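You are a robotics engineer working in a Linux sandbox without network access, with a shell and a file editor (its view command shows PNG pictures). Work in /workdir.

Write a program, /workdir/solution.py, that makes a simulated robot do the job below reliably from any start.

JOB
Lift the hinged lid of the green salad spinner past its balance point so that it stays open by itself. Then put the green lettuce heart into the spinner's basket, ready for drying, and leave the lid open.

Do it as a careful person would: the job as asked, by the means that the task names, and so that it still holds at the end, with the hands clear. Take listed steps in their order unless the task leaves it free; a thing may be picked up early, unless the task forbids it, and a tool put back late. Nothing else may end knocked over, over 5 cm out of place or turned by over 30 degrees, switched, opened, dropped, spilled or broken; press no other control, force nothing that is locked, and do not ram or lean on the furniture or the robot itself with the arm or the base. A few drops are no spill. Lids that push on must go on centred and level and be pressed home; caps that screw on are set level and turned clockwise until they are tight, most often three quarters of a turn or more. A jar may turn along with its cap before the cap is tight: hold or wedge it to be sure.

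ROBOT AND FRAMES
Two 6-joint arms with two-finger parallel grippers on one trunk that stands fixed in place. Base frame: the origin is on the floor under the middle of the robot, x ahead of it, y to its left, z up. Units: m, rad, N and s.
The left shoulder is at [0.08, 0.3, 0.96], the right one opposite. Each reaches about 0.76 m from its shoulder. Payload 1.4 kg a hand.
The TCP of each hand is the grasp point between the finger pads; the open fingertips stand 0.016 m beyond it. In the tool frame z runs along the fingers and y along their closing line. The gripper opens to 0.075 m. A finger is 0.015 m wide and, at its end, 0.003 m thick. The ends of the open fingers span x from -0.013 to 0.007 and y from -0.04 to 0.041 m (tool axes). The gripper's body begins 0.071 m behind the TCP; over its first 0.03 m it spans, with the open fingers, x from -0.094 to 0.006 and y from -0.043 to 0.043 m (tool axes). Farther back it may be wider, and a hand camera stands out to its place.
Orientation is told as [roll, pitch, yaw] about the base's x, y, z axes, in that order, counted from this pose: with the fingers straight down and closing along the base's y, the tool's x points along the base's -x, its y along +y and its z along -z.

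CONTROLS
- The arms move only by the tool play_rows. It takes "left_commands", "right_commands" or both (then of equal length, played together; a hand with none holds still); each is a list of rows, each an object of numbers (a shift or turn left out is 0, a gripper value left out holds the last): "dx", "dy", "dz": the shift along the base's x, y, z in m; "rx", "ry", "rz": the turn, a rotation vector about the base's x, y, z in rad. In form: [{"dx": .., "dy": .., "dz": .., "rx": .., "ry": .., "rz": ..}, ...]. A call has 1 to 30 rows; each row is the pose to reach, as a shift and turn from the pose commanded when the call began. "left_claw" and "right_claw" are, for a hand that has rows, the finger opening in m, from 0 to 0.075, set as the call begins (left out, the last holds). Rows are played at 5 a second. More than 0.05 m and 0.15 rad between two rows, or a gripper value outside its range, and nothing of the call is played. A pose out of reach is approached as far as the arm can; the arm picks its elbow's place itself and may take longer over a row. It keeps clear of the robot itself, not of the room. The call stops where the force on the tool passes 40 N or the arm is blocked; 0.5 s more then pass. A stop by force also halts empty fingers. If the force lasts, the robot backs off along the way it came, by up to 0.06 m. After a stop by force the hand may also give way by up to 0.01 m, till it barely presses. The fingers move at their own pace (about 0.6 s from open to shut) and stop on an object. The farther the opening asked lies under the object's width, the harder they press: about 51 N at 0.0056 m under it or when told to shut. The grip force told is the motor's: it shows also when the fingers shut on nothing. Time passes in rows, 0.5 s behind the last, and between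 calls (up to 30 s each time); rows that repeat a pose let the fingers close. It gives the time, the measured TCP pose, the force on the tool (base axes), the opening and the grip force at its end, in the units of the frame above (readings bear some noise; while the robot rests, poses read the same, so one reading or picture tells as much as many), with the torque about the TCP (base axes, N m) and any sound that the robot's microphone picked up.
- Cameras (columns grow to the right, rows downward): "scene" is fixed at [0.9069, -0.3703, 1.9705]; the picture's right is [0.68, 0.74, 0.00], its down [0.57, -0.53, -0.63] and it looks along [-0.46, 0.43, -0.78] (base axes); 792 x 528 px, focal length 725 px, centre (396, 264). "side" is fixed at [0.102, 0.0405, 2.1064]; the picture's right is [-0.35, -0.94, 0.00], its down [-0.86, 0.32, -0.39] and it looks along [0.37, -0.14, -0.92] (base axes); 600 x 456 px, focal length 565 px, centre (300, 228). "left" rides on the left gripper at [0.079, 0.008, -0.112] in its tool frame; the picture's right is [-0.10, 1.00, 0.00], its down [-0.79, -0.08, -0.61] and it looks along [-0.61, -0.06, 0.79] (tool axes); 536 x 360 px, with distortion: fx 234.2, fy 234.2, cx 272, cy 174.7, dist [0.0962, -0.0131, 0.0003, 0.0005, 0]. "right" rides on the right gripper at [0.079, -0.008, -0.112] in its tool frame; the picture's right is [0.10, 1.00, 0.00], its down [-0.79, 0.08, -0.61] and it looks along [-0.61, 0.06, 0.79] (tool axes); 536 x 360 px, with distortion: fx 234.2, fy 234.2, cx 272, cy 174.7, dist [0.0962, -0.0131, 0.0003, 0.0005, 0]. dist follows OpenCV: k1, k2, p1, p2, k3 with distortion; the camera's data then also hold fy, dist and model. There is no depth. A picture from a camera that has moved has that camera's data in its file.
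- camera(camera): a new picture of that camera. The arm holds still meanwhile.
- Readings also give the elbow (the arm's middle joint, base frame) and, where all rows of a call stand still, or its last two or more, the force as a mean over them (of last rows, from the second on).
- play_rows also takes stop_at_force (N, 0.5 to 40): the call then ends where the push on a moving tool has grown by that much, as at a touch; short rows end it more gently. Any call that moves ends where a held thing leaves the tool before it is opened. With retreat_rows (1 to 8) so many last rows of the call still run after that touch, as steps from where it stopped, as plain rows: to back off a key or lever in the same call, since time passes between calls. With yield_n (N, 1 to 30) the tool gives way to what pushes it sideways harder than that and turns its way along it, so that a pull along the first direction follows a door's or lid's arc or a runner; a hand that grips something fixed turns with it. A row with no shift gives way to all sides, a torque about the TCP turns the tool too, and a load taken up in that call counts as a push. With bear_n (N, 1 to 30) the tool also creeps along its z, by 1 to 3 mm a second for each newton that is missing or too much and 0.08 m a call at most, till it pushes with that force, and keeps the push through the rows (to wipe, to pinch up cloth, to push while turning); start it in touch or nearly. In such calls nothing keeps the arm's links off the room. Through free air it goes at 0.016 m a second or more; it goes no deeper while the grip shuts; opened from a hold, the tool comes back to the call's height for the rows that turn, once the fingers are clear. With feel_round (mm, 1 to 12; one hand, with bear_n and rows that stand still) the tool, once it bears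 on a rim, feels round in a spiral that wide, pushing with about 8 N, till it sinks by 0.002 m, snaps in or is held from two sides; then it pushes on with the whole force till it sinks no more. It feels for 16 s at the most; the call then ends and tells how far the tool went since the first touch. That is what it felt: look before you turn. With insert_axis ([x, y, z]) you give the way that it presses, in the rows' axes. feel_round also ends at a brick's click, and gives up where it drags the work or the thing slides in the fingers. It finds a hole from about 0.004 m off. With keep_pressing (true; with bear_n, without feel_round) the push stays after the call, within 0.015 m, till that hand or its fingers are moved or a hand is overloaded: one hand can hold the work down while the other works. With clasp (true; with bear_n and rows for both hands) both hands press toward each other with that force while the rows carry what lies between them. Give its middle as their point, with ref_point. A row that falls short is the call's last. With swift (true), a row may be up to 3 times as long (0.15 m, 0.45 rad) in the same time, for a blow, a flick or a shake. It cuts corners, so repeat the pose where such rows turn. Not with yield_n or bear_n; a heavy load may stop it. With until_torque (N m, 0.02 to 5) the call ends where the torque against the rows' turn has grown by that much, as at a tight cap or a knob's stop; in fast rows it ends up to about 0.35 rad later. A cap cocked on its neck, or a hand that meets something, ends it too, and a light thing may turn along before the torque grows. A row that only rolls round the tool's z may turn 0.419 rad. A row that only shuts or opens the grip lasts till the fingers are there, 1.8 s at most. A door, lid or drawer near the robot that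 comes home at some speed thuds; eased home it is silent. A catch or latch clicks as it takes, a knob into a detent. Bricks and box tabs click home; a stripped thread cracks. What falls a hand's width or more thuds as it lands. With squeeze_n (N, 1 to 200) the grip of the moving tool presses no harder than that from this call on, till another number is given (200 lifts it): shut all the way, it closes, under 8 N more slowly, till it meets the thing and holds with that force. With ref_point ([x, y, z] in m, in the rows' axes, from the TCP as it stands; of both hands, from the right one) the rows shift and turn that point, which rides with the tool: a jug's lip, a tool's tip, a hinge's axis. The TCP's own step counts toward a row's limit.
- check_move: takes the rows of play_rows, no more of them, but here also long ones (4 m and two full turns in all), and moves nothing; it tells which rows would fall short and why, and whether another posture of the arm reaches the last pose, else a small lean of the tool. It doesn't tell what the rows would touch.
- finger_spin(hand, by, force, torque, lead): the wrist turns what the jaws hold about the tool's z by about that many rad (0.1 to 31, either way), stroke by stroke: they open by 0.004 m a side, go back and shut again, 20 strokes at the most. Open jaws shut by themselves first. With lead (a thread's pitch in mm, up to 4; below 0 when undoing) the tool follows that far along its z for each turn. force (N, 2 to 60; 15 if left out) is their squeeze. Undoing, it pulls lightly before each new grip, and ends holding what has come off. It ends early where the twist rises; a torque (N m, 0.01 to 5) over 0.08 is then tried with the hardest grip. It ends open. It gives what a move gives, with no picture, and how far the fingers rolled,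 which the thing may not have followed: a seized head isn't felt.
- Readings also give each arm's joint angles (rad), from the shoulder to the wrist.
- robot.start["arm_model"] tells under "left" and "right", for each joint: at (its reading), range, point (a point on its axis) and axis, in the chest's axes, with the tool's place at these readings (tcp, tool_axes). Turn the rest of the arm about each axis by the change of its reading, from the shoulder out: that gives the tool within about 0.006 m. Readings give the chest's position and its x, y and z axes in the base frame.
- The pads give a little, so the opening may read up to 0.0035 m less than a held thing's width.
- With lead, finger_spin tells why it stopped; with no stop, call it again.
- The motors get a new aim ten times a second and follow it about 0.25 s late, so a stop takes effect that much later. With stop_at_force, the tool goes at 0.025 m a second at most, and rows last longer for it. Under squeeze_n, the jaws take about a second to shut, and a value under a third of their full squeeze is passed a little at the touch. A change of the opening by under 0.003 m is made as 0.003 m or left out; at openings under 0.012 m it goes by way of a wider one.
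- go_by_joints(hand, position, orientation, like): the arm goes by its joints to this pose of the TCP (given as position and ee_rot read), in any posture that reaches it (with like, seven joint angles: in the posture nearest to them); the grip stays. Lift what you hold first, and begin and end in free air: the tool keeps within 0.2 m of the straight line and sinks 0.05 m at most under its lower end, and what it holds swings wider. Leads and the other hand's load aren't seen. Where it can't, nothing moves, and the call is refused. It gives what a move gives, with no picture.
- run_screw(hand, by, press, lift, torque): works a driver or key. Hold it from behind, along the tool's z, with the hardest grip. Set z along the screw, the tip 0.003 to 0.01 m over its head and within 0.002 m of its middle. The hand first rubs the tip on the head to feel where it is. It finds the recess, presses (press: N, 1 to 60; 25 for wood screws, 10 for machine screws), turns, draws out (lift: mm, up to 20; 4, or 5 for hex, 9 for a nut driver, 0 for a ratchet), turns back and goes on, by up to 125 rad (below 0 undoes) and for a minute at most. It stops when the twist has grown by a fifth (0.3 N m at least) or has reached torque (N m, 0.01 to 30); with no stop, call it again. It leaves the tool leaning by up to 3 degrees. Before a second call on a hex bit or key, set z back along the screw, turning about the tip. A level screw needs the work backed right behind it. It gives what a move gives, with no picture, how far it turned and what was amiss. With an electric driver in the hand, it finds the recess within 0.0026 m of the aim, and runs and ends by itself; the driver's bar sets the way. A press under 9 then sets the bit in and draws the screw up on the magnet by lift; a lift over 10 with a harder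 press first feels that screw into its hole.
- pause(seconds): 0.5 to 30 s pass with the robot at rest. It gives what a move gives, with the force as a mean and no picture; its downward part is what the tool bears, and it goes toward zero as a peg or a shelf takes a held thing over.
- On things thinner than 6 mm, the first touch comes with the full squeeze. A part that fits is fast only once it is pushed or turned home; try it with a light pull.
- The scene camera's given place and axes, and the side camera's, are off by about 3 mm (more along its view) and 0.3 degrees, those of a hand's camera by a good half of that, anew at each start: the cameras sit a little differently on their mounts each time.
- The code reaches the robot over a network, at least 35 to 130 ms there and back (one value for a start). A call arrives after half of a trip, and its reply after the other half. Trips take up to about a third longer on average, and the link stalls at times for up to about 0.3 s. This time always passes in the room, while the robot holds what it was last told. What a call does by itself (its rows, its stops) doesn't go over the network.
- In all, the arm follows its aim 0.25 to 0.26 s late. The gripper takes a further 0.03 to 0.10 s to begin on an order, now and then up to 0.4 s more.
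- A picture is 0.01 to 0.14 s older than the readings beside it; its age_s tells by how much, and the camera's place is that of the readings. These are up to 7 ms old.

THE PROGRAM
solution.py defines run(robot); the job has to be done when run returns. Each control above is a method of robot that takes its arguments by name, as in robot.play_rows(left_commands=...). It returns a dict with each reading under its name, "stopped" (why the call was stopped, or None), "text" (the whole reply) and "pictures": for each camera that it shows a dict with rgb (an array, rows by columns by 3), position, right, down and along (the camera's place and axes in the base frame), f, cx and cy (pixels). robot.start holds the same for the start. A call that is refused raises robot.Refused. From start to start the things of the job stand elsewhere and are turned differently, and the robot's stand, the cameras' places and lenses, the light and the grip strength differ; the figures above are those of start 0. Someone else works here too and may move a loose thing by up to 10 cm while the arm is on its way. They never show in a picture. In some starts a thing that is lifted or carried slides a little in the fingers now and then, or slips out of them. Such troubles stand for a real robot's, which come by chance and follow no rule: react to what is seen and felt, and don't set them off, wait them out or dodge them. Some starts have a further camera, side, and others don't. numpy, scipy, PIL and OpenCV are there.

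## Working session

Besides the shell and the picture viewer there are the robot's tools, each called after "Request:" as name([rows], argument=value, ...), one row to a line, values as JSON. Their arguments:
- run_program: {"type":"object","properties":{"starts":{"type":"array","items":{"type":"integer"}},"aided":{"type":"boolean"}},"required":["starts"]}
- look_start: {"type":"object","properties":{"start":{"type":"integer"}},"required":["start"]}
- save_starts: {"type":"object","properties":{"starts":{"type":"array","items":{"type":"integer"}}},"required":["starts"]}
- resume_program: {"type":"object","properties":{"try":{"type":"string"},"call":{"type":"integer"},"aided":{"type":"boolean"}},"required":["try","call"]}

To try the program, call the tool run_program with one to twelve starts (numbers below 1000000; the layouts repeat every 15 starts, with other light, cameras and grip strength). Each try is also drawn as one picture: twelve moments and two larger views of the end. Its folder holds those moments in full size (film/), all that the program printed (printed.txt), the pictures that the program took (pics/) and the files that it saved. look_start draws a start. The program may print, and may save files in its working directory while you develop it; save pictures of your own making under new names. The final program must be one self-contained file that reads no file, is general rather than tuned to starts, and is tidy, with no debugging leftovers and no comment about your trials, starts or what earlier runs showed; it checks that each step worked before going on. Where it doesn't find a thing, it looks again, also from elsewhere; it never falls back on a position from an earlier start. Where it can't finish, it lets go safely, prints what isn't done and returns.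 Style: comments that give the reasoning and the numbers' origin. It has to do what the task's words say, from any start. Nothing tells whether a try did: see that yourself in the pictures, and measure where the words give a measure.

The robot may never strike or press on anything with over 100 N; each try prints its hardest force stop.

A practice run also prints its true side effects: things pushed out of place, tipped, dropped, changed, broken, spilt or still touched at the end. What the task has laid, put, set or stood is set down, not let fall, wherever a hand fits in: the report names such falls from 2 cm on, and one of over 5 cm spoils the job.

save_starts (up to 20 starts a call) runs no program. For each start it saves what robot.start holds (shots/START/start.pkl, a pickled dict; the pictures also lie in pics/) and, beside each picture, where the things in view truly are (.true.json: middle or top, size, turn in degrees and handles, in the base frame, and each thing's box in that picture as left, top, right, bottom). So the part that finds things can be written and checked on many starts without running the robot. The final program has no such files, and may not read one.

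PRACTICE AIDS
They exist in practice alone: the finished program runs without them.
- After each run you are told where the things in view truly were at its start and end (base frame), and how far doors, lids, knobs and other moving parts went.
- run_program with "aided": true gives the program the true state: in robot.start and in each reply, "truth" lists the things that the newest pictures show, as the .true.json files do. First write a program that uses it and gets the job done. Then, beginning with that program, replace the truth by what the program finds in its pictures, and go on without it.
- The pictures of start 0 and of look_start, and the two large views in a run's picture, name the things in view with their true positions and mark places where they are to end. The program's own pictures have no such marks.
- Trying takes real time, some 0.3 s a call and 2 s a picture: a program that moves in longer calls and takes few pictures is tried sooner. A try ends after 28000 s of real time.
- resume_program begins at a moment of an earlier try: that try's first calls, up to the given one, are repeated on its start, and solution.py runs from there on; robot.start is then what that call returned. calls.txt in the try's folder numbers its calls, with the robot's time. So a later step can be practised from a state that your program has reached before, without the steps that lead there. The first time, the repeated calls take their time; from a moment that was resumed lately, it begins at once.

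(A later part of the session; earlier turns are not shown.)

Request:
run_program(starts=[60,62,64,67,72,73])

```text
start 60: the program ran to its end; ended at 186 s after 107 calls; force stops 0; side effects: none; picture: runs/017_start60/film.png
truly, at the start (base frame, m): salad spinner lid middle [0.545, 0.05, 1.072], turned to -0.0 degrees (shut 0.0, open 100.0); lettuce heart middle [0.53, 0.252, 0.931], turned -172.0 degrees; felt waxing pad middle [0.374, 0.42, 0.925], turned 97.0 degrees; market tray middle [0.5, -0.45, 0.93], turned 90.0 degrees; spinner basket middle [0.55, 0.05, 0.986], turned to 0.0 degrees (shut 0.0, open 360.0); salad spinner middle [0.55, 0.035, 0.983], turned -90.0 degrees; comfrey packet middle [0.58, 0.57, 0.909], turned 86.0 degrees; salad spinner crank middle [0.55, -0.145, 0.977], turned to 0.0 degrees (shut 0.0, open 360.0)
truly, at the end (base frame, m): salad spinner lid middle [0.705, 0.035, 1.199], turned to 100.0 degrees (shut 0.0, open 100.0); lettuce heart middle [0.594, 0.059, 0.985], turned 73.0 degrees; spinner basket top [0.56, 0.068, 0.954], turned -110.0 degrees; felt waxing pad middle [0.374, 0.42, 0.925], turned 97.0 degrees; market tray middle [0.5, -0.45, 0.93], turned 90.0 degrees; salad spinner crank middle [0.519, -0.123, 0.977], turned to -1.9 degrees (shut 0.0, open 360.0)
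truly, parts that move: salad spinner lid turns from 0 (shut) to 100 (open) degrees: -0 at the start, -0 to 100 on the way, 100 at the end; spinner basket turns from 0 (shut) to 360 (open) degrees: 0 at the start, 0 to 0 on the way, 0 at the end; salad spinner crank turns from 0 (shut) to 360 (open) degrees: 0 at the start, -1.9 to 1.9 on the way, -1.9 at the end; bottle capper lever turns from 0 (shut) to 53 (open) degrees: -0 at the start, -0 to -0 on the way, -0 at the end; spinner basket turns from 0 (shut) to 360 (open) degrees: 0 at the start, 0 to 0 on the way, 0 at the end; soap press lever turns from 0 (shut) to 53 (open) degrees: -0 at the start, -0 to -0 on the way, -0 at the end; spinner basket turns from 0 (shut) to 360 (open) degrees: -0 at the start, -0 to -0 on the way, -0 at the end; spinner basket turns from 0 (shut) to 360 (open) degrees: -0 at the start, -0 to -0 on the way, -0 at the end
{'survey_lid': (0, array([ 0.054,  0.017, -0.109])), 'pick': (4, array([-0.035,  0.079,  0.   , -0.267]))}
Setback: the salad spinner isn't where it was.
Setback: the salad spinner isn't where it was.
Setback: the lettuce heart isn't where it was.
The lid stands open.
The lettuce lies in the basket.

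start 62: the program ran to its end; ended at 232 s after 123 calls; force stops 0; side effects: none; picture: runs/017_start62/film.png
truly, at the start (base frame, m): salad spinner lid middle [0.545, 0.0, 1.072], turned to -0.0 degrees (shut 0.0, open 100.0); lettuce heart middle [0.618, 0.183, 0.931], turned 171.0 degrees; felt waxing pad middle [0.564, 0.37, 0.925], turned 97.0 degrees; market tray middle [0.5, -0.5, 0.93], turned 90.0 degrees; comfrey packet middle [0.58, 0.52, 0.909], turned 86.0 degrees; spinner basket middle [0.55, 0.0, 0.986], turned to 0.0 degrees (shut 0.0, open 360.0); salad spinner middle [0.55, -0.015, 0.983], turned -90.0 degrees; salad spinner crank middle [0.55, -0.195, 0.977], turned to 0.0 degrees (shut 0.0, open 360.0)
truly, at the end (base frame, m): salad spinner lid middle [0.686, -0.003, 1.2], turned to 98.2 degrees (shut 0.0, open 100.0); lettuce heart middle [0.578, -0.002, 0.985], turned -90.0 degrees; spinner basket top [0.542, -0.002, 0.954], turned -90.0 degrees; market tray middle [0.5, -0.5, 0.93], turned 90.0 degrees; salad spinner crank middle [0.54, -0.197, 0.977], turned to 0.0 degrees (shut 0.0, open 360.0); felt waxing pad middle [0.564, 0.37, 0.925], turned 97.0 degrees; comfrey packet middle [0.58, 0.52, 0.909], turned 86.0 degrees
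truly, parts that move: salad spinner lid turns from 0 (shut) to 100 (open) degrees: -0 at the start, -0 to 98.3 on the way, 98.2 at the end; spinner basket turns from 0 (shut) to 360 (open) degrees: 0 at the start, 0 to 0 on the way, 0 at the end; salad spinner crank turns from 0 (shut) to 360 (open) degrees: 0 at the start, 0 to 0 on the way, 0 at the end; bottle capper lever turns from 0 (shut) to 53 (open) degrees: -0 at the start, -0 to -0 on the way, -0 at the end; soap press lever turns from 0 (shut) to 53 (open) degrees: -0 at the start, -0 to -0 on the way, -0 at the end; spinner basket turns from 0 (shut) to 360 (open) degrees: 0 at the start, 0 to 0.2 on the way, 0.2 at the end
{'survey_lid': (0, array([ 0.001, -0.05 , -0.206])), 'pick': (4, array([ 0.031, -0.086,  0.   , -0.093]))}
Setback: the salad spinner isn't where it was.
Setback: the salad spinner is nowhere to be seen.
Setback: the lettuce heart isn't where it was.
The lid stands open.
The lettuce lies in the basket.

start 64: the program ran to its end; ended at 277 s after 151 calls; force stops 0; side effects: none; picture: runs/017_start64/film.png
truly, at the start (base frame, m): salad spinner lid middle [0.545, 0.0, 1.072], turned to -0.0 degrees (shut 0.0, open 100.0); lettuce heart middle [0.694, 0.227, 0.931], turned -44.0 degrees; felt waxing pad middle [0.545, 0.37, 0.925], turned 97.0 degrees; market tray middle [0.5, -0.5, 0.93], turned 90.0 degrees; comfrey packet middle [0.58, 0.52, 0.909], turned 86.0 degrees; spinner basket middle [0.55, 0.0, 0.986], turned to 0.0 degrees (shut 0.0, open 360.0); salad spinner middle [0.55, -0.015, 0.983], turned -90.0 degrees; salad spinner crank middle [0.55, -0.195, 0.977], turned to 0.0 degrees (shut 0.0, open 360.0)
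truly, at the end (base frame, m): salad spinner lid middle [0.702, -0.011, 1.199], turned to 100.0 degrees (shut 0.0, open 100.0); lettuce heart middle [0.581, 0.019, 0.985], turned -70.0 degrees; spinner basket top [0.555, 0.01, 0.954], turned -99.0 degrees; market tray middle [0.5, -0.5, 0.93], turned 90.0 degrees; felt waxing pad middle [0.545, 0.37, 0.925], turned 97.0 degrees; salad spinner crank middle [0.527, -0.183, 0.977], turned to -0.1 degrees (shut 0.0, open 360.0); comfrey packet middle [0.58, 0.52, 0.909], turned 86.0 degrees
truly, parts that move: salad spinner lid turns from 0 (shut) to 100 (open) degrees: -0 at the start, -0 to 100 on the way, 100 at the end; spinner basket turns from 0 (shut) to 360 (open) degrees: 0 at the start, 0 to 0 on the way, 0 at the end; salad spinner crank turns from 0 (shut) to 360 (open) degrees: 0 at the start, -0.1 to 0 on the way, -0.1 at the end; bottle capper lever turns from 0 (shut) to 53 (open) degrees: -0 at the start, -0 to -0 on the way, -0 at the end; soap press lever turns from 0 (shut) to 53 (open) degrees: -0 at the start, -0 to -0 on the way, -0 at the end; spinner basket turns from 0 (shut) to 360 (open) degrees: 0 at the start, 0 to 0 on the way, 0 at the end; spinner basket turns from 0 (shut) to 360 (open) degrees: -0 at the start, -0.5 to -0 on the way, -0.5 at the end
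{'lay_in_basket': (0, array([ 0.042, -0.049,  0.234])), 'pick': (4, array([ 0.048, -0.025,  0.   , -0.256]))}
Setback: the left arm can't reach a pose it needs.
Setback: the salad spinner isn't where it was.
Setback: the salad spinner is nowhere to be seen.
Setback: the salad spinner isn't where it was.
Setback: the salad spinner isn't where it was.
Setback: the salad spinner isn't where it was.
The lid stands open.
The lettuce lies in the basket.

start 67: the program ran to its end; ended at 142 s after 82 calls; force stops 0; side effects: none; picture: runs/017_start67/film.png
truly, at the start (base frame, m): salad spinner lid middle [0.545, 0.0, 1.072], turned to -0.0 degrees (shut 0.0, open 100.0); lettuce heart middle [0.677, 0.218, 0.931], turned -37.0 degrees; felt waxing pad middle [0.539, 0.37, 0.925], turned 97.0 degrees; market tray middle [0.5, -0.5, 0.93], turned 90.0 degrees; comfrey packet middle [0.58, 0.52, 0.909], turned 86.0 degrees; spinner basket middle [0.55, 0.0, 0.986], turned to 0.0 degrees (shut 0.0, open 360.0); salad spinner crank middle [0.55, -0.195, 0.977], turned to 0.0 degrees (shut 0.0, open 360.0); salad spinner middle [0.55, -0.015, 0.983], turned -90.0 degrees
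truly, at the end (base frame, m): salad spinner lid middle [0.69, -0.003, 1.2], turned to 96.2 degrees (shut 0.0, open 100.0); lettuce heart middle [0.575, 0.005, 0.985], turned -75.0 degrees; spinner basket top [0.55, 0.002, 0.954], turned -95.0 degrees; market tray middle [0.5, -0.5, 0.93], turned 90.0 degrees; felt waxing pad middle [0.539, 0.37, 0.925], turned 97.0 degrees; salad spinner crank middle [0.544, -0.193, 0.977], turned to -0.7 degrees (shut 0.0, open 360.0); comfrey packet middle [0.58, 0.52, 0.909], turned 86.0 degrees
truly, parts that move: salad spinner lid turns from 0 (shut) to 100 (open) degrees: -0 at the start, -0 to 96.3 on the way, 96.2 at the end; spinner basket turns from 0 (shut) to 360 (open) degrees: 0 at the start, 0 to 0 on the way, 0 at the end; salad spinner crank turns from 0 (shut) to 360 (open) degrees: 0 at the start, -0.7 to 0 on the way, -0.7 at the end; bottle capper lever turns from 0 (shut) to 53 (open) degrees: -0 at the start, -0 to -0 on the way, -0 at the end; soap press lever turns from 0 (shut) to 53 (open) degrees: -0 at the start, -0 to -0 on the way, -0 at the end; spinner basket turns from 0 (shut) to 360 (open) degrees: 0 at the start, -2.7 to 0 on the way, -2.7 at the end
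{'survey_lid': (0, array([-0.049,  0.025,  0.147])), 'pick': (4, array([-0.033,  0.066,  0.   , -0.183]))}
Setback: the salad spinner isn't where it was.
Setback: the lettuce heart isn't where it was.
The lid stands open.
The lettuce lies in the basket.

start 72: the program ran to its end; ended at 216 s after 114 calls; force stops 0; side effects: none; picture: runs/017_start72/film.png
truly, at the start (base frame, m): salad spinner lid middle [0.545, -0.1, 1.072], turned to -0.0 degrees (shut 0.0, open 100.0); lettuce heart middle [0.677, 0.113, 0.931], turned 124.0 degrees; felt waxing pad middle [0.499, 0.27, 0.925], turned 97.0 degrees; market tray middle [0.5, -0.6, 0.93], turned 90.0 degrees; comfrey packet middle [0.58, 0.42, 0.909], turned 86.0 degrees; salad spinner crank middle [0.55, -0.295, 0.977], turned to 0.0 degrees (shut 0.0, open 360.0); spinner basket middle [0.55, -0.1, 0.986], turned to 0.0 degrees (shut 0.0, open 360.0)
truly, at the end (base frame, m): salad spinner lid middle [0.701, -0.118, 1.199], turned to 100.0 degrees (shut 0.0, open 100.0); lettuce heart middle [0.587, -0.103, 0.985], turned 75.0 degrees; spinner basket top [0.554, -0.095, 0.954], turned -99.0 degrees; salad spinner crank middle [0.524, -0.288, 0.977], turned to 0.0 degrees (shut 0.0, open 360.0); felt waxing pad middle [0.5, 0.272, 0.925], turned 97.0 degrees; comfrey packet middle [0.58, 0.42, 0.909], turned 86.0 degrees; market tray middle [0.5, -0.6, 0.93], turned 90.0 degrees
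truly, parts that move: salad spinner lid turns from 0 (shut) to 100 (open) degrees: -0 at the start, -0 to 100 on the way, 100 at the end; salad spinner crank turns from 0 (shut) to 360 (open) degrees: 0 at the start, 0 to 0 on the way, 0 at the end; spinner basket turns from 0 (shut) to 360 (open) degrees: 0 at the start, 0 to 0 on the way, 0 at the end; bottle capper lever turns from 0 (shut) to 53 (open) degrees: -0 at the start, -0 to -0 on the way, -0 at the end; spinner basket turns from 0 (shut) to 360 (open) degrees: 0 at the start, 0 to 0 on the way, 0 at the end; spinner basket turns from 0 (shut) to 360 (open) degrees: 0 at the start, 0 to 0 on the way, 0 at the end; spinner basket turns from 0 (shut) to 360 (open) degrees: 0 at the start, 0 to 0 on the way, 0 at the end; spinner basket turns from 0 (shut) to 360 (open) degrees: 0 at the start, 0 to 0 on the way, 0 at the end
{'survey_lid': (0, array([-0.015, -0.079,  0.22 ])), 'pick': (4, array([ 0.054, -0.002,  0.   ,  0.113]))}
Setback: the salad spinner isn't where it was.
Setback: the lettuce heart isn't where it was.
The lid stands open.
The lettuce lies in the basket.

start 73: the program ran to its end; ended at 116 s after 67 calls; force stops 0; side effects: none; picture: runs/017_start73/film.png
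truly, at the start (base frame, m): salad spinner lid middle [0.545, 0.0, 1.072], turned to -0.0 degrees (shut 0.0, open 100.0); lettuce heart middle [0.626, 0.268, 0.931], turned 17.0 degrees; felt waxing pad middle [0.46, 0.339, 0.925], turned 97.0 degrees; market tray middle [0.5, -0.5, 0.93], turned 90.0 degrees; comfrey packet middle [0.58, 0.52, 0.909], turned 86.0 degrees; spinner basket middle [0.55, 0.0, 0.986], turned to 0.0 degrees (shut 0.0, open 360.0); salad spinner crank middle [0.55, -0.195, 0.977], turned to 0.0 degrees (shut 0.0, open 360.0); salad spinner middle [0.55, -0.015, 0.983], turned -90.0 degrees
truly, at the end (base frame, m): salad spinner lid middle [0.688, -0.002, 1.2], turned to 96.1 degrees (shut 0.0, open 100.0); lettuce heart middle [0.56, -0.01, 0.987], turned -101.0 degrees; spinner basket top [0.548, 0.0, 0.954], turned -92.0 degrees; felt waxing pad middle [0.46, 0.339, 0.925], turned 97.0 degrees; market tray middle [0.5, -0.5, 0.93], turned 90.0 degrees; salad spinner crank middle [0.546, -0.195, 0.977], turned to -0.3 degrees (shut 0.0, open 360.0); comfrey packet middle [0.58, 0.52, 0.909], turned 86.0 degrees
truly, parts that move: salad spinner lid turns from 0 (shut) to 100 (open) degrees: -0 at the start, -0 to 96.1 on the way, 96.1 at the end; spinner basket turns from 0 (shut) to 360 (open) degrees: 0 at the start, 0 to 0 on the way, 0 at the end; salad spinner crank turns from 0 (shut) to 360 (open) degrees: 0 at the start, -0.3 to 0 on the way, -0.3 at the end; bottle capper lever turns from 0 (shut) to 53 (open) degrees: -0 at the start, -0 to -0 on the way, -0 at the end; spinner basket turns from 0 (shut) to 360 (open) degrees: 0 at the start, 0 to 0 on the way, 0 at the end; spinner basket turns from 0 (shut) to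 360 (open) degrees: 0 at the start, 0 to 0 on the way, 0 at the end; soap press lever turns from 0 (shut) to 53 (open) degrees: -0 at the start, -0 to -0 on the way, -0 at the end; spinner basket turns from 0 (shut) to 360 (open) degrees: -1.3 at the start, -1.3 to -1.3 on the way, -1.3 at the end
{'lay_in_basket': (0, array([-0.048, -0.053, -0.141])), 'pick': (4, array([ 0.006,  0.065,  0.   , -0.231]))}
Setback: the lettuce heart isn't where it was.
Setback: the left arm was stopped: stopped in row 21 (left hand): the held thing left the tool; the commanded pose is now the measured one.
The lid stands open.
The lettuce lies in the basket.
```

```bash
cd /workdir; python3 dev/sum.py 017 | head -200
```

```text
== 017_start60 !! survey_lid the salad spinner isn't where it was; !! open_lid the salad spinner isn't where it was; !! push_lid_over the salad spinner isn't where it was; !! open_lid the salad spinner isn't where it was; pick l 1.4; !! pick the lettuce heart isn't where it was; pick l 5.8; held[ 9 2 -2 ] -40 r 8 l 4 s 18; held[10 2 -3 ] -38 r 7 l 2 s 18; held[ 9 2 -3 ] -40 r 8 l 3 s 19; share left 0.97
   low ['3:sal survey_li 0.49/8', '4:sal survey_li 0.40/3', '5:sal survey_li 0.40/3', '8:sal survey_li 0.05/0', '13:sal reach_und 0.10/4', '15:sal reach_und 0.00/0', '17:sal push_lid_ 0.34/6', '20:sal push_lid_ 0.25/3', '21:sal push_lid_ 0.27/4', '22:sal find_spin 0.38/6', '23:sal find_spin 0.26/3', '24:sal find_spin 0.12/1', '25:sal find_spin 0.38/1', '31:let pick 0.03/1', '32:let pick 0.03/1', '38:let pick 0.39/5', '39:let pick 0.52/7', '41:let pick 0.51/1', '44:sal lay_in_ba 0.23/1', '47:sal lay_in_ba 0.01/0', '49:sal look_into 0.38/4'] big ['pick@150.3 20', 'lay_in_ba@166.0 24', 'lay_in_ba@167.5 23', 'let_go_of@175.8 51'] gaps 0.061 0.0609
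== 017_start62 !! survey_lid the salad spinner isn't where it was; !! open_lid the salad spinner isn't where it was; !! find_spinner the salad spinner is nowhere to be seen; pick l 8.6; turn l 3.7; !! pick the lettuce heart isn't where it was; pick l 6.8; turn l 3.2; pick l 1.6; held[-16 -1 12 ] 35 r 14 l 10 s 11; held[-16 -1 13 ] 36 r 14 l 9 s 11; held[-16 1 13 ] 35 r 14 l 8 s 11; share right 0.82
   low ['3:sal survey_li 0.43/3', '4:sal survey_li 0.43/3', '5:sal find_spin 0.38/0', '6:sal find_spin 0.39/2', '7:sal find_spin 0.36/0', '23:let pick 0.00/0', '24:let pick 0.00/0'] big ['pick@119.7 47', 'pick@121.4 38', 'clear_han@124.8 29', 'pick@148.9 21', 'lay_on_ta@154.9 30'] gaps 0.0629 0.0614 0.0611
== 017_start64 pick l 3.2; !! pick the left arm can't reach a pose it needs; pick l 2.8; held[-7 -1 11 ] 43 r 7 l 4 s 13; !! lay_in_basket the salad spinner isn't where it was; !! find_spinner the salad spinner is nowhere to be seen; !! survey_lid the salad spinner isn't where it was; !! open_lid the salad spinner isn't where it was; !! survey_lid the salad spinner isn't where it was; !! open_lid the salad spinner isn't where it was; !! reach_under_lid the salad spinner isn't where it was; !! open_lid the salad spinner isn't where it was; share left 0.00; pick l 2.1; held[-14 0 9 ] 41 r 14 l 8 s 13; held[-14 0 9 ] 40 r 15 l 8 s 13; held[-14 -1 11 ] 44 r 14 l 8 s 12; share left 0.99
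   low ['6:sal take_hand 0.45/3', '7:sal reach_und 0.32/1', '9:sal reach_und 0.34/1', '28:sal lay_in_ba 0.09/0', '29:sal lay_in_ba 0.13/0', '30:sal find_spin 0.39/3', '31:sal find_spin 0.53/1', '32:let lay_on_ta 0.12/1', '35:let lay_on_ta 0.30/3', '36:let lay_on_ta 0.52/3', '37:let lay_on_ta 0.47/2', '38:sal survey_li 0.00/0', '39:sal survey_li 0.15/4', '40:sal find_spin 0.24/5', '41:sal find_spin 0.10/4', '42:sal find_spin 0.53/1', '43:sal survey_li 0.14/2', '44:sal survey_li 0.11/6', '45:sal find_spin 0.28/2', '46:sal find_spin 0.15/0', '47:sal find_spin 0.52/4', '48:sal survey_li 0.52/7', '49:sal reach_und 0.11/4', '50:sal reach_und 0.18/5', '63:let lay_in_ba 0.49/1', '64:sal lay_in_ba 0.48/2'] big ['pick@100.1 33', 'pick@249.9 29', 'lay_in_ba@256.2 19'] gaps 0.0646 0.0623 0.0624
== 017_start67 !! survey_lid the salad spinner isn't where it was; !! open_lid the salad spinner isn't where it was; pick l 2.6; !! pick the lettuce heart isn't where it was; pick l 2.0; held[-9 0 12 ] 40 r 13 l 6 s 12; held[-9 2 13 ] 42 r 13 l 7 s 13; held[-10 2 14 ] 45 r 14 l 8 s 13; share left 0.94
   low ['3:sal survey_li 0.26/7', '4:sal survey_li 0.26/7', '19:let pick 0.04/0', '20:let pick 0.04/0'] big ['pick@112.7 27', 'lay_in_ba@118.8 16'] gaps 0.0602 0.0601
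== 017_start72 !! survey_lid the salad spinner isn't where it was; !! open_lid the salad spinner isn't where it was; pick l 18.9; turn l 9.3; !! pick the lettuce heart isn't where it was; pick l 16.5; turn l 9.6; pick r 2.2; held[-9 0 19 ] 41 r 15 l 9 s 10; held[-10 -0 19 ] 44 r 15 l 8 s 10; held[-10 -0 19 ] 45 r 14 l 8 s 10; share right 0.85
   low ['3:sal survey_li 0.07/1', '4:sal survey_li 0.08/1', '11:sal reach_und 0.30/2', '13:sal reach_und 0.33/1', '16:sal push_lid_ 0.32/3', '17:sal push_lid_ 0.75/25', '23:let pick 0.00/0', '24:let pick 0.00/0', '41:let lay_in_ba 0.41/5', '42:let lay_in_ba 0.11/0', '43:let lay_in_ba 0.12/0', '45:let lay_in_ba 0.28/0', '46:let lay_in_ba 0.07/0', '50:sal lay_in_ba 0.51/2'] big ['raise_lid@45.1 30', 'raise_lid@46.5 22', 'let_go_of@62.5 43', 'pick@134.6 27', 'lay_in_ba@190.1 14'] gaps 0.0638 0.0628 0.0626
== 017_start73 pick l 2.5; !! pick the lettuce heart isn't where it was; pick l 2.3; held[-12 -1 12 ] 39 r 14 l 8 s 12; !! lay_in_basket the left arm was stopped: stopped in row 21 (left hand): the held thing left the tool; the co; share right 0.83
   low ['7:sal reach_und 0.31/0', '9:sal reach_und 0.37/0', '17:let pick 0.02/0', '18:let pick 0.03/0'] big ['lay_in_ba@104.5 121'] gaps 0.0643 0.0362 0.0122
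```

```bash
cd /workdir; cat src/5_job.py
```

```text
# ---------------------------------------------------------------- the job
HANDLE_SQUEEZE, LETTUCE_SQUEEZE = 30, 11  # N; the lettuce keeps a dent from about 14 N on
LID_OPEN = 93 * DEG                       # clearly past the balance point
ATTEMPTS = 8


def believable(fit):
    """Outlines that are in place find 0.6 to 0.95 of their edges, misplaced ones under 0.3."""
    return fit.support.max() > 0.45 and fit.surprise < 30


def holds_lettuce(arm):
    """It is 0.04 m wide near its stem and 0.07 m at the most."""
    return 0.035 < arm.gap < 0.0735


class Job:
    def __init__(self, robot):
        self.robot, self.belief = robot, Belief()
        self.arms = {hand: Arm(robot, hand, self.belief) for hand in BASE}
        self.spinner = Spinner(self.belief)
        self.lettuce = Lettuce(self.belief, self.spinner)
        self.planner = Planner(self.arms, self.spinner, self.lettuce)
        self.fixed = [name for name in ("scene", "side") if name in robot.start["pictures"]]
        self.picked = None  # the plan of the last grip on the lettuce, and where it lay
        self.lettuce_in = False

    @property
    def lid_open(self):
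        return self.spinner.known and self.spinner.state[3] > LID_OPEN

    # Moving about
    def go(self, arm, goal):
        arm.follow(self.planner.route(arm, goal), CARRYING if self.lettuce.holder == arm.hand else BRISK)

    def go_to(self, arm, tcp, tool):
        goal, margin = arm.joints(tcp, tool)
        if margin < -0.02:
            raise Setback(f"the {arm.hand} arm can't reach a pose it needs")
        self.go(arm, np.clip(goal, Q_LOW, Q_HIGH))

    def free_arms(self):
        return [arm for arm in self.arms.values() if arm.hand != self.lettuce.holder]

    def rest(self, arm):
        """Drawn back, raised and turned outward, an arm is clear of the table and hides little.
        One that holds the lettuce stays over the table."""
        goal = np.array([0.45 * np.sign(BASE[arm.hand][1]), -0.45, 1.45, 1.3, 0, 0])
        if length(arm.q - goal) > 0.15 and arm in self.free_arms():
            self.go(arm, goal)

    def clear_hands(self):
        for arm in self.free_arms():
            low = CLUTTER + 0.06 - arm.pose()[0][2]
            if low > 0:  # a hand that hangs by the table's edge first goes straight up
                arm.shift(vector(0, 0, low), BRISK)
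            self.rest(arm)

    # Looking
    def look(self, *cameras):
        views = []
        for name in cameras:
            picture = self.robot.camera(camera=name)["pictures"][name]
            if name in self.arms:
                self.arms[name].read_camera(picture)
            views.append(View(name, picture, self.arms, self.belief.x))
        return views

    def look_at(self, arm, target, **how):
        self.rest(self.planner.other(arm))
        self.go(arm, self.planner.viewpoint(arm, target, **how))
        return self.look(arm.hand)

    def nearest_arm(self, point):
        return min(self.free_arms(), key=lambda arm: length(BASE[arm.hand][:2] - point[:2]))

    def update(self, fit):
        if believable(fit):
            self.belief.accept(fit)
        return believable(fit)

    def update_by_best(self, fits):
        return any(self.update(fit) for fit in sorted(fits, key=lambda fit: -fit.support.sum()))

    def check(self, thing, views):
        """A hand's view tells where the thing is from that hand, and that it hasn't been moved.
        Where it shows too little, the fixed cameras can still vouch for the latter."""
        if not (self.update(self.belief.fit(thing, views))
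                or self.update(self.belief.fit(thing, views + self.look(*self.fixed)))):
            raise Setback(f"the {thing.name} isn't where it was")

    def seek(self, thing, views):
        """Searches these views for the thing, wherever it may be now."""
        return self.update_by_best([self.belief.fit_anew(thing, views, *start) for start in thing.search(views)])

    def find(self, thing, height):
        """Looks with the fixed cameras, and failing that over the table with the hands'."""
        views = self.look(*self.fixed)
        spots = list(vector([0.55, 0.65, 0.47, 0.55, 0.55, 0.55], [0, 0.22, 0.22, -0.25, 0.45, -0.48], height))
        while not self.seek(thing, views):
            if not spots:
                raise Setback(f"the {thing.name} is nowhere to be seen")
            spot = spots.pop(0)
            views = self.look_at(self.nearest_arm(spot), spot)
        return views

    def find_spinner(self):
        self.spinner.known = False
        views = self.find(self.spinner, BOWL_TOP)
        if self.spinner.state[3] < 8 * DEG:
            self.spinner.find_handle(views)
            self.update(self.belief.fit(self.spinner, views))
        self.spinner.known = True

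    def lid_moved(self, angle, doubt):
        """The spinner stands loose, so working its lid may also shift and turn it a little."""
        self.belief.reset(slice(LID_ANGLE, LID_ANGLE + 1), angle, [doubt])
        self.belief.loosen(SPINNER, [0.003, 0.003, 1.5 * DEG, 0])

    # The lid
    def open_lid(self):
        if self.spinner.state[3] > HANDOVER - 5 * DEG:  # it stands ajar already, held by its hinge
            push = min((self.planner.plan_pushing(arm, first=self.spinner.state[3]) for arm in self.arms.values()),
                       key=lambda plan: plan.cost)
            self.survey_lid(push.arm)
            self.reach_under_lid(push)
        else:
            lift, push = self.planner.plan_opening()
            self.survey_lid(push.arm)
            self.survey_lid(lift.arm)
            self.take_handle(lift)
            try:
                self.raise_lid(lift)
                self.reach_under_lid(push)
            except Setback:
                self.lower_lid(lift)
                raise
            self.let_go_of_handle(lift.arm)
        self.push_lid_over(push)

    def survey_lid(self, arm):
        """This look shows the arm's error before the hand comes near."""
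        hinge, axes = lid_frame(self.spinner.state)
        self.check(self.spinner, self.look_at(arm, hinge + axes @ LID_MIDDLE, steep=25 * DEG))

    def handle_pose(self, lift, back=0.0):
        tcps, tools = self.planner.lifting_poses(lift.values, self.spinner.state[3:].clip(0))
        return tcps[0] - back * tools[0][:, 2], tools[0]

    def take_handle(self, lift):
        arm = lift.arm
        arm.open()
        self.go_to(arm, *self.handle_pose(lift, 0.06))
        self.check(self.spinner, self.look(arm.hand))
        try:
            arm.trace(*self.handle_pose(lift, 0.03), within=0.003)
            self.check(self.spinner, self.look(arm.hand))
            arm.trace(*self.handle_pose(lift), within=0.002)
            arm.grip(HANDLE_SQUEEZE)
            self.feel_handle(arm)
        except Setback:
            self.let_go_of_handle(arm)
            raise

    def feel_handle(self, arm):
        if abs(arm.gap - 2 * HANDLE_HALF[1]) > 0.005:
            raise Setback("the handle isn't between the fingers")

    def raise_lid(self, lift):
        angles = np.linspace(self.spinner.state[3], HANDOVER, 6)[1:]
        lift.arm.trace(*self.planner.lifting_poses(lift.values, angles), within=0.018)
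        self.lid_moved(HANDOVER - 2 * DEG, 3 * DEG)  # the arm sags under the lid
        self.feel_handle(lift.arm)

    def lower_lid(self, lift):
        """Rather than let it fall shut."""
        try:
            if lift.arm.gap > HANDLE_HALF[1]:
                lift.arm.trace(*self.planner.lifting_poses(lift.values, np.linspace(self.spinner.state[3], 0, 6)))
        finally:
            self.lid_moved(0, 3 * DEG)
            self.let_go_of_handle(lift.arm)

    def let_go_of_handle(self, arm):
        arm.open()
        arm.back_off(0.07, CARRYING)
        self.rest(arm)

    def pushing_pose(self, push, below, back=0.0):
        """The pose with the fingertips this angle below the lid as it stands."""
        tcps, tools = self.planner.pushing_poses(push.values, self.spinner.state[3:] - below)
        return tcps[0] - back * tools[0][:, 2], tools[0]

    def reach_under_lid(self, push):
        """The fingertips stop just short of the lid: pushing a lid that is held would shove the spinner."""
        arm = push.arm
        arm.set_gap(0.0)
        self.go_to(arm, *self.pushing_pose(push, HEADROOM, 0.08))
        try:
            self.check(self.spinner, self.look(arm.hand))
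            arm.trace(*self.pushing_pose(push, HEADROOM, 0.04), CARRYING)
            arm.trace(*self.pushing_pose(push, HEADROOM), CARRYING)
            self.check(self.spinner, self.look(arm.hand))
            arm.trace(*self.pushing_pose(push, 2.5 * DEG), within=0.004)
        except Setback:
            self.leave_lid(arm)
            raise

    def leave_lid(self, arm):
        arm.back_off(0.06, CARRYING)
        arm.open()

    def push_lid_over(self, push):
        """The soft arm gives way to the hinge's friction; what the lid lacks is pushed for again."""
        arm, aim = push.arm, LID_AIM
        angles, lead = np.arange(self.spinner.state[3], aim, 6 * DEG)[1:], arm.lead
        try:
            for _ in range(3):
                arm.trace(*self.planner.pushing_poses(push.values, np.r_[angles, aim]))
                self.lid_moved(min(aim - 2 * DEG, LID_STOP), 4 * DEG)
                self.check(self.spinner, self.look(arm.hand, *self.fixed))
                if self.spinner.state[3] > LID_AIM - 2 * DEG:
                    break
                angles, aim = [], aim + min(LID_AIM - self.spinner.state[3], 5 * DEG)
        finally:
            arm.relax(lead)
            self.leave_lid(arm)
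        self.rest(arm)
        self.lid_moved(self.spinner.state[3], 2 * DEG)
        self.check(self.spinner, self.look(*self.fixed))
        if not self.lid_open:
            raise Setback("the lid doesn't stay open by itself")

    # The lettuce
    def locate_lettuce(self):
        views = self.find(self.lettuce, TABLE + LYING)
        views += self.look_at(self.nearest_arm(self.lettuce.state), self.lettuce.state[:3])
        if not self.seek(self.lettuce, views):  # all views together tell best which end is the stem
            raise Setback("the views of the lettuce don't agree")
        return views

    def take_lettuce(self):
        """If it lies so that no grip would suit the basket, it is first laid down another way round."""
        for turns_left in (2, 1, 0):
            views = self.locate_lettuce()
            grips = self.planner.possible_grips()
            plan = self.planner.plan_picking(grips)
            # A cost of 6 stands for about 0.009 m of room and a drop of 0.02 m.
            if plan.cost < 6 or not turns_left:
                break
            turn = self.planner.plan_turning(grips, self.lettuce.clutter(views))
            if turn.cost > plan.cost - 1:
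                break
            self.pick(turn)
            self.lay_on_table(turn, vector(*turn.values[5:7], TABLE + LYING, turn.values[7], 0))
        self.pick(plan)

    def picking_pose(self, plan, step):
        tcps, tools = self.planner.picking_poses(plan.arm, plan.values[None])
        return tcps[0, step], tools[0, step]

    def pick(self, plan):
        """The jaws open only 0.015 m wider than the lettuce, so the hand comes in with a look at each step."""
        arm = plan.arm
        self.rest(self.planner.other(arm))
        arm.open()
        self.go_to(arm, *self.picking_pose(plan, 3))
        try:
            for step in (2, 1, 0):
                self.belief.loosen(LETTUCE, [0.001, 0.001, 0, 2 * DEG, 0])
                self.check(self.lettuce, self.look(arm.hand))
                arm.trace(*self.picking_pose(plan, step), within=0.0025)
            arm.grip(LETTUCE_SQUEEZE)
            self.picked = plan, self.lettuce.state * (1, 1, 1, 1, 0)
            self.lettuce.holder, self.lettuce.gripped_at = arm.hand, arm.pose()
            self.feel_lettuce(arm)
        except Setback:
            arm.open()
            arm.back_off(0.06, CARRYING)
            raise
        arm.shift(vector(0, 0, 0.07))
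        self.feel_lettuce(arm)

    def feel_lettuce(self, arm):
        if not holds_lettuce(arm):
            self.lettuce.holder = None
            raise Setback("the lettuce isn't between the fingers")

    def feel_again(self):
        """After a move that was stopped: jaws that have lost the lettuce take a moment to shut."""
        arm = self.arms.get(self.lettuce.holder)
        if arm:
            arm.hold_still()
            if not holds_lettuce(arm):
                self.lettuce.holder = None

    def see_in_hand(self, arm, views):
        """It may slide or swing between the fingers. Gives its middle and axis in tool axes."""
        self.feel_lettuce(arm)
        spread = np.array([0.003, 0.003, 0.003, 4 * DEG, 6 * DEG])
        if not self.update(self.belief.fit_anew(self.lettuce, views, self.lettuce.state, spread)):
            self.update_by_best([self.belief.fit_anew(self.lettuce, views, self.lettuce.swung(angle), 2 * spread)
                                 for angle in np.arange(-70, 71, 35) * DEG])
        middle, axes = self.lettuce.in_tool(self.belief.x)
        return middle, axes[:, 0]

    def let_go_of_lettuce(self, arm):
        arm.set_gap(min(arm.gap + 0.006, OPEN))  # it slides down between the jaws rather than falls
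        self.lettuce.holder = None
        arm.open()

    def lay_on_table(self, plan, there):
        arm = plan.arm
        tcps, tools = (poses[0] for poses in self.planner.picking_poses(arm, plan.values[None], there))
        self.go(arm, arm.leaning(tcps[0] + (0, 0, 0.06), tools[0]))
        self.see_in_hand(arm, self.look(arm.hand))
        core = placed(tcps[0], tools[0], placed(*self.lettuce.in_tool(self.belief.x), CORE))
        tcps = tcps + (0, 0, max(TABLE + LYING - CORE_RADII.max() - (core[:, 2] - CORE_RADII).min(), -0.005))
        arm.trace(tcps[0], tools[0], within=0.003)
        self.let_go_of_lettuce(arm)
        arm.trace(tcps[1:], tools[1:], CARRYING)
        self.rest(arm)

    def put_back(self):
        if self.lettuce.holder:
            self.lay_on_table(*self.picked)

    def set_down_here(self):
        """The last resort of a hand that can't take the lettuce back."""
        arm = self.arms.get(self.lettuce.holder)
        if arm:
            try:
                arm.shift(vector(0, 0, TABLE + LYING - arm.pose()[0][2]))
            finally:
                self.let_go_of_lettuce(arm)
                arm.back_off(0.06, CARRYING)

    def lay_in_basket(self):
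        def poses():
            return (part[0] for part in self.planner.placing_poses(arm, plan.values[None], *held))

        arm = self.arms[self.lettuce.holder]
        held = self.see_in_hand(arm, self.look(arm.hand))
        plan = self.planner.plan_placing(arm, *held)
        tcps, tools = poses()
        self.go_to(arm, tcps[-1], tools[-1])
        reached = len(tcps) - 1
        try:
            for step in (3, 0):  # a look from above the basket, and one with the lettuce half way in
                views = self.look(arm.hand)
                held = self.see_in_hand(arm, views)
                self.check(self.spinner, views)
                plan = self.planner.plan_placing(arm, *held, near=plan)
                tcps, tools = poses()
                way, reached = np.arange(reached - 1, step - 1, -1), step
                arm.trace(tcps[way], tools[way], within=0.003)
                self.feel_lettuce(arm)
            self.let_go_of_lettuce(arm)
        finally:
            if reached < len(tcps) - 1:
                arm.trace(tcps[reached + 1:], tools[reached + 1:])

    def look_into_basket(self):
        """From above: are there leaves in it, and is the lid still open?"""
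        middle = vector(*self.spinner.state[:2], FLOOR + 2 * LYING)
        views = self.look_at(self.nearest_arm(middle), middle, steep=60 * DEG)
        self.lid_moved(self.spinner.state[3], 2 * DEG)
        self.check(self.spinner, views)
        self.lettuce_in = self.lettuce.share_in_basket(views[0]) > 0.25

    def do(self):
        """Does what is still to be done."""
        self.feel_again()
        self.clear_hands()
        self.find_spinner()
        if not self.lid_open:
            self.put_back()
            self.open_lid()
        if self.picked and not self.lettuce.holder:  # it may have got into the basket already
            self.look_into_basket()
        if not self.lettuce_in:
            if not self.lettuce.holder:
                self.take_lettuce()
            self.lay_in_basket()
            self.look_into_basket()

    def leave(self):
        for step in (self.feel_again, self.put_back, self.set_down_here, self.clear_hands):
            try:
                step()
            except Setback as why:
                print(f"While leaving: {why}.")


def run(robot):
    job = Job(robot)
    for _ in range(ATTEMPTS):
        try:
            job.do()
        except Setback as why:
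            print(f"Setback: {why}.")
        if job.lid_open and job.lettuce_in:
            break
    job.leave()
    print("The lid stands open." if job.lid_open else "Not done: the lid isn't seen to stand open.")
    print("The lettuce lies in the basket." if job.lettuce_in else "Not done: the lettuce isn't seen in the basket.")
```

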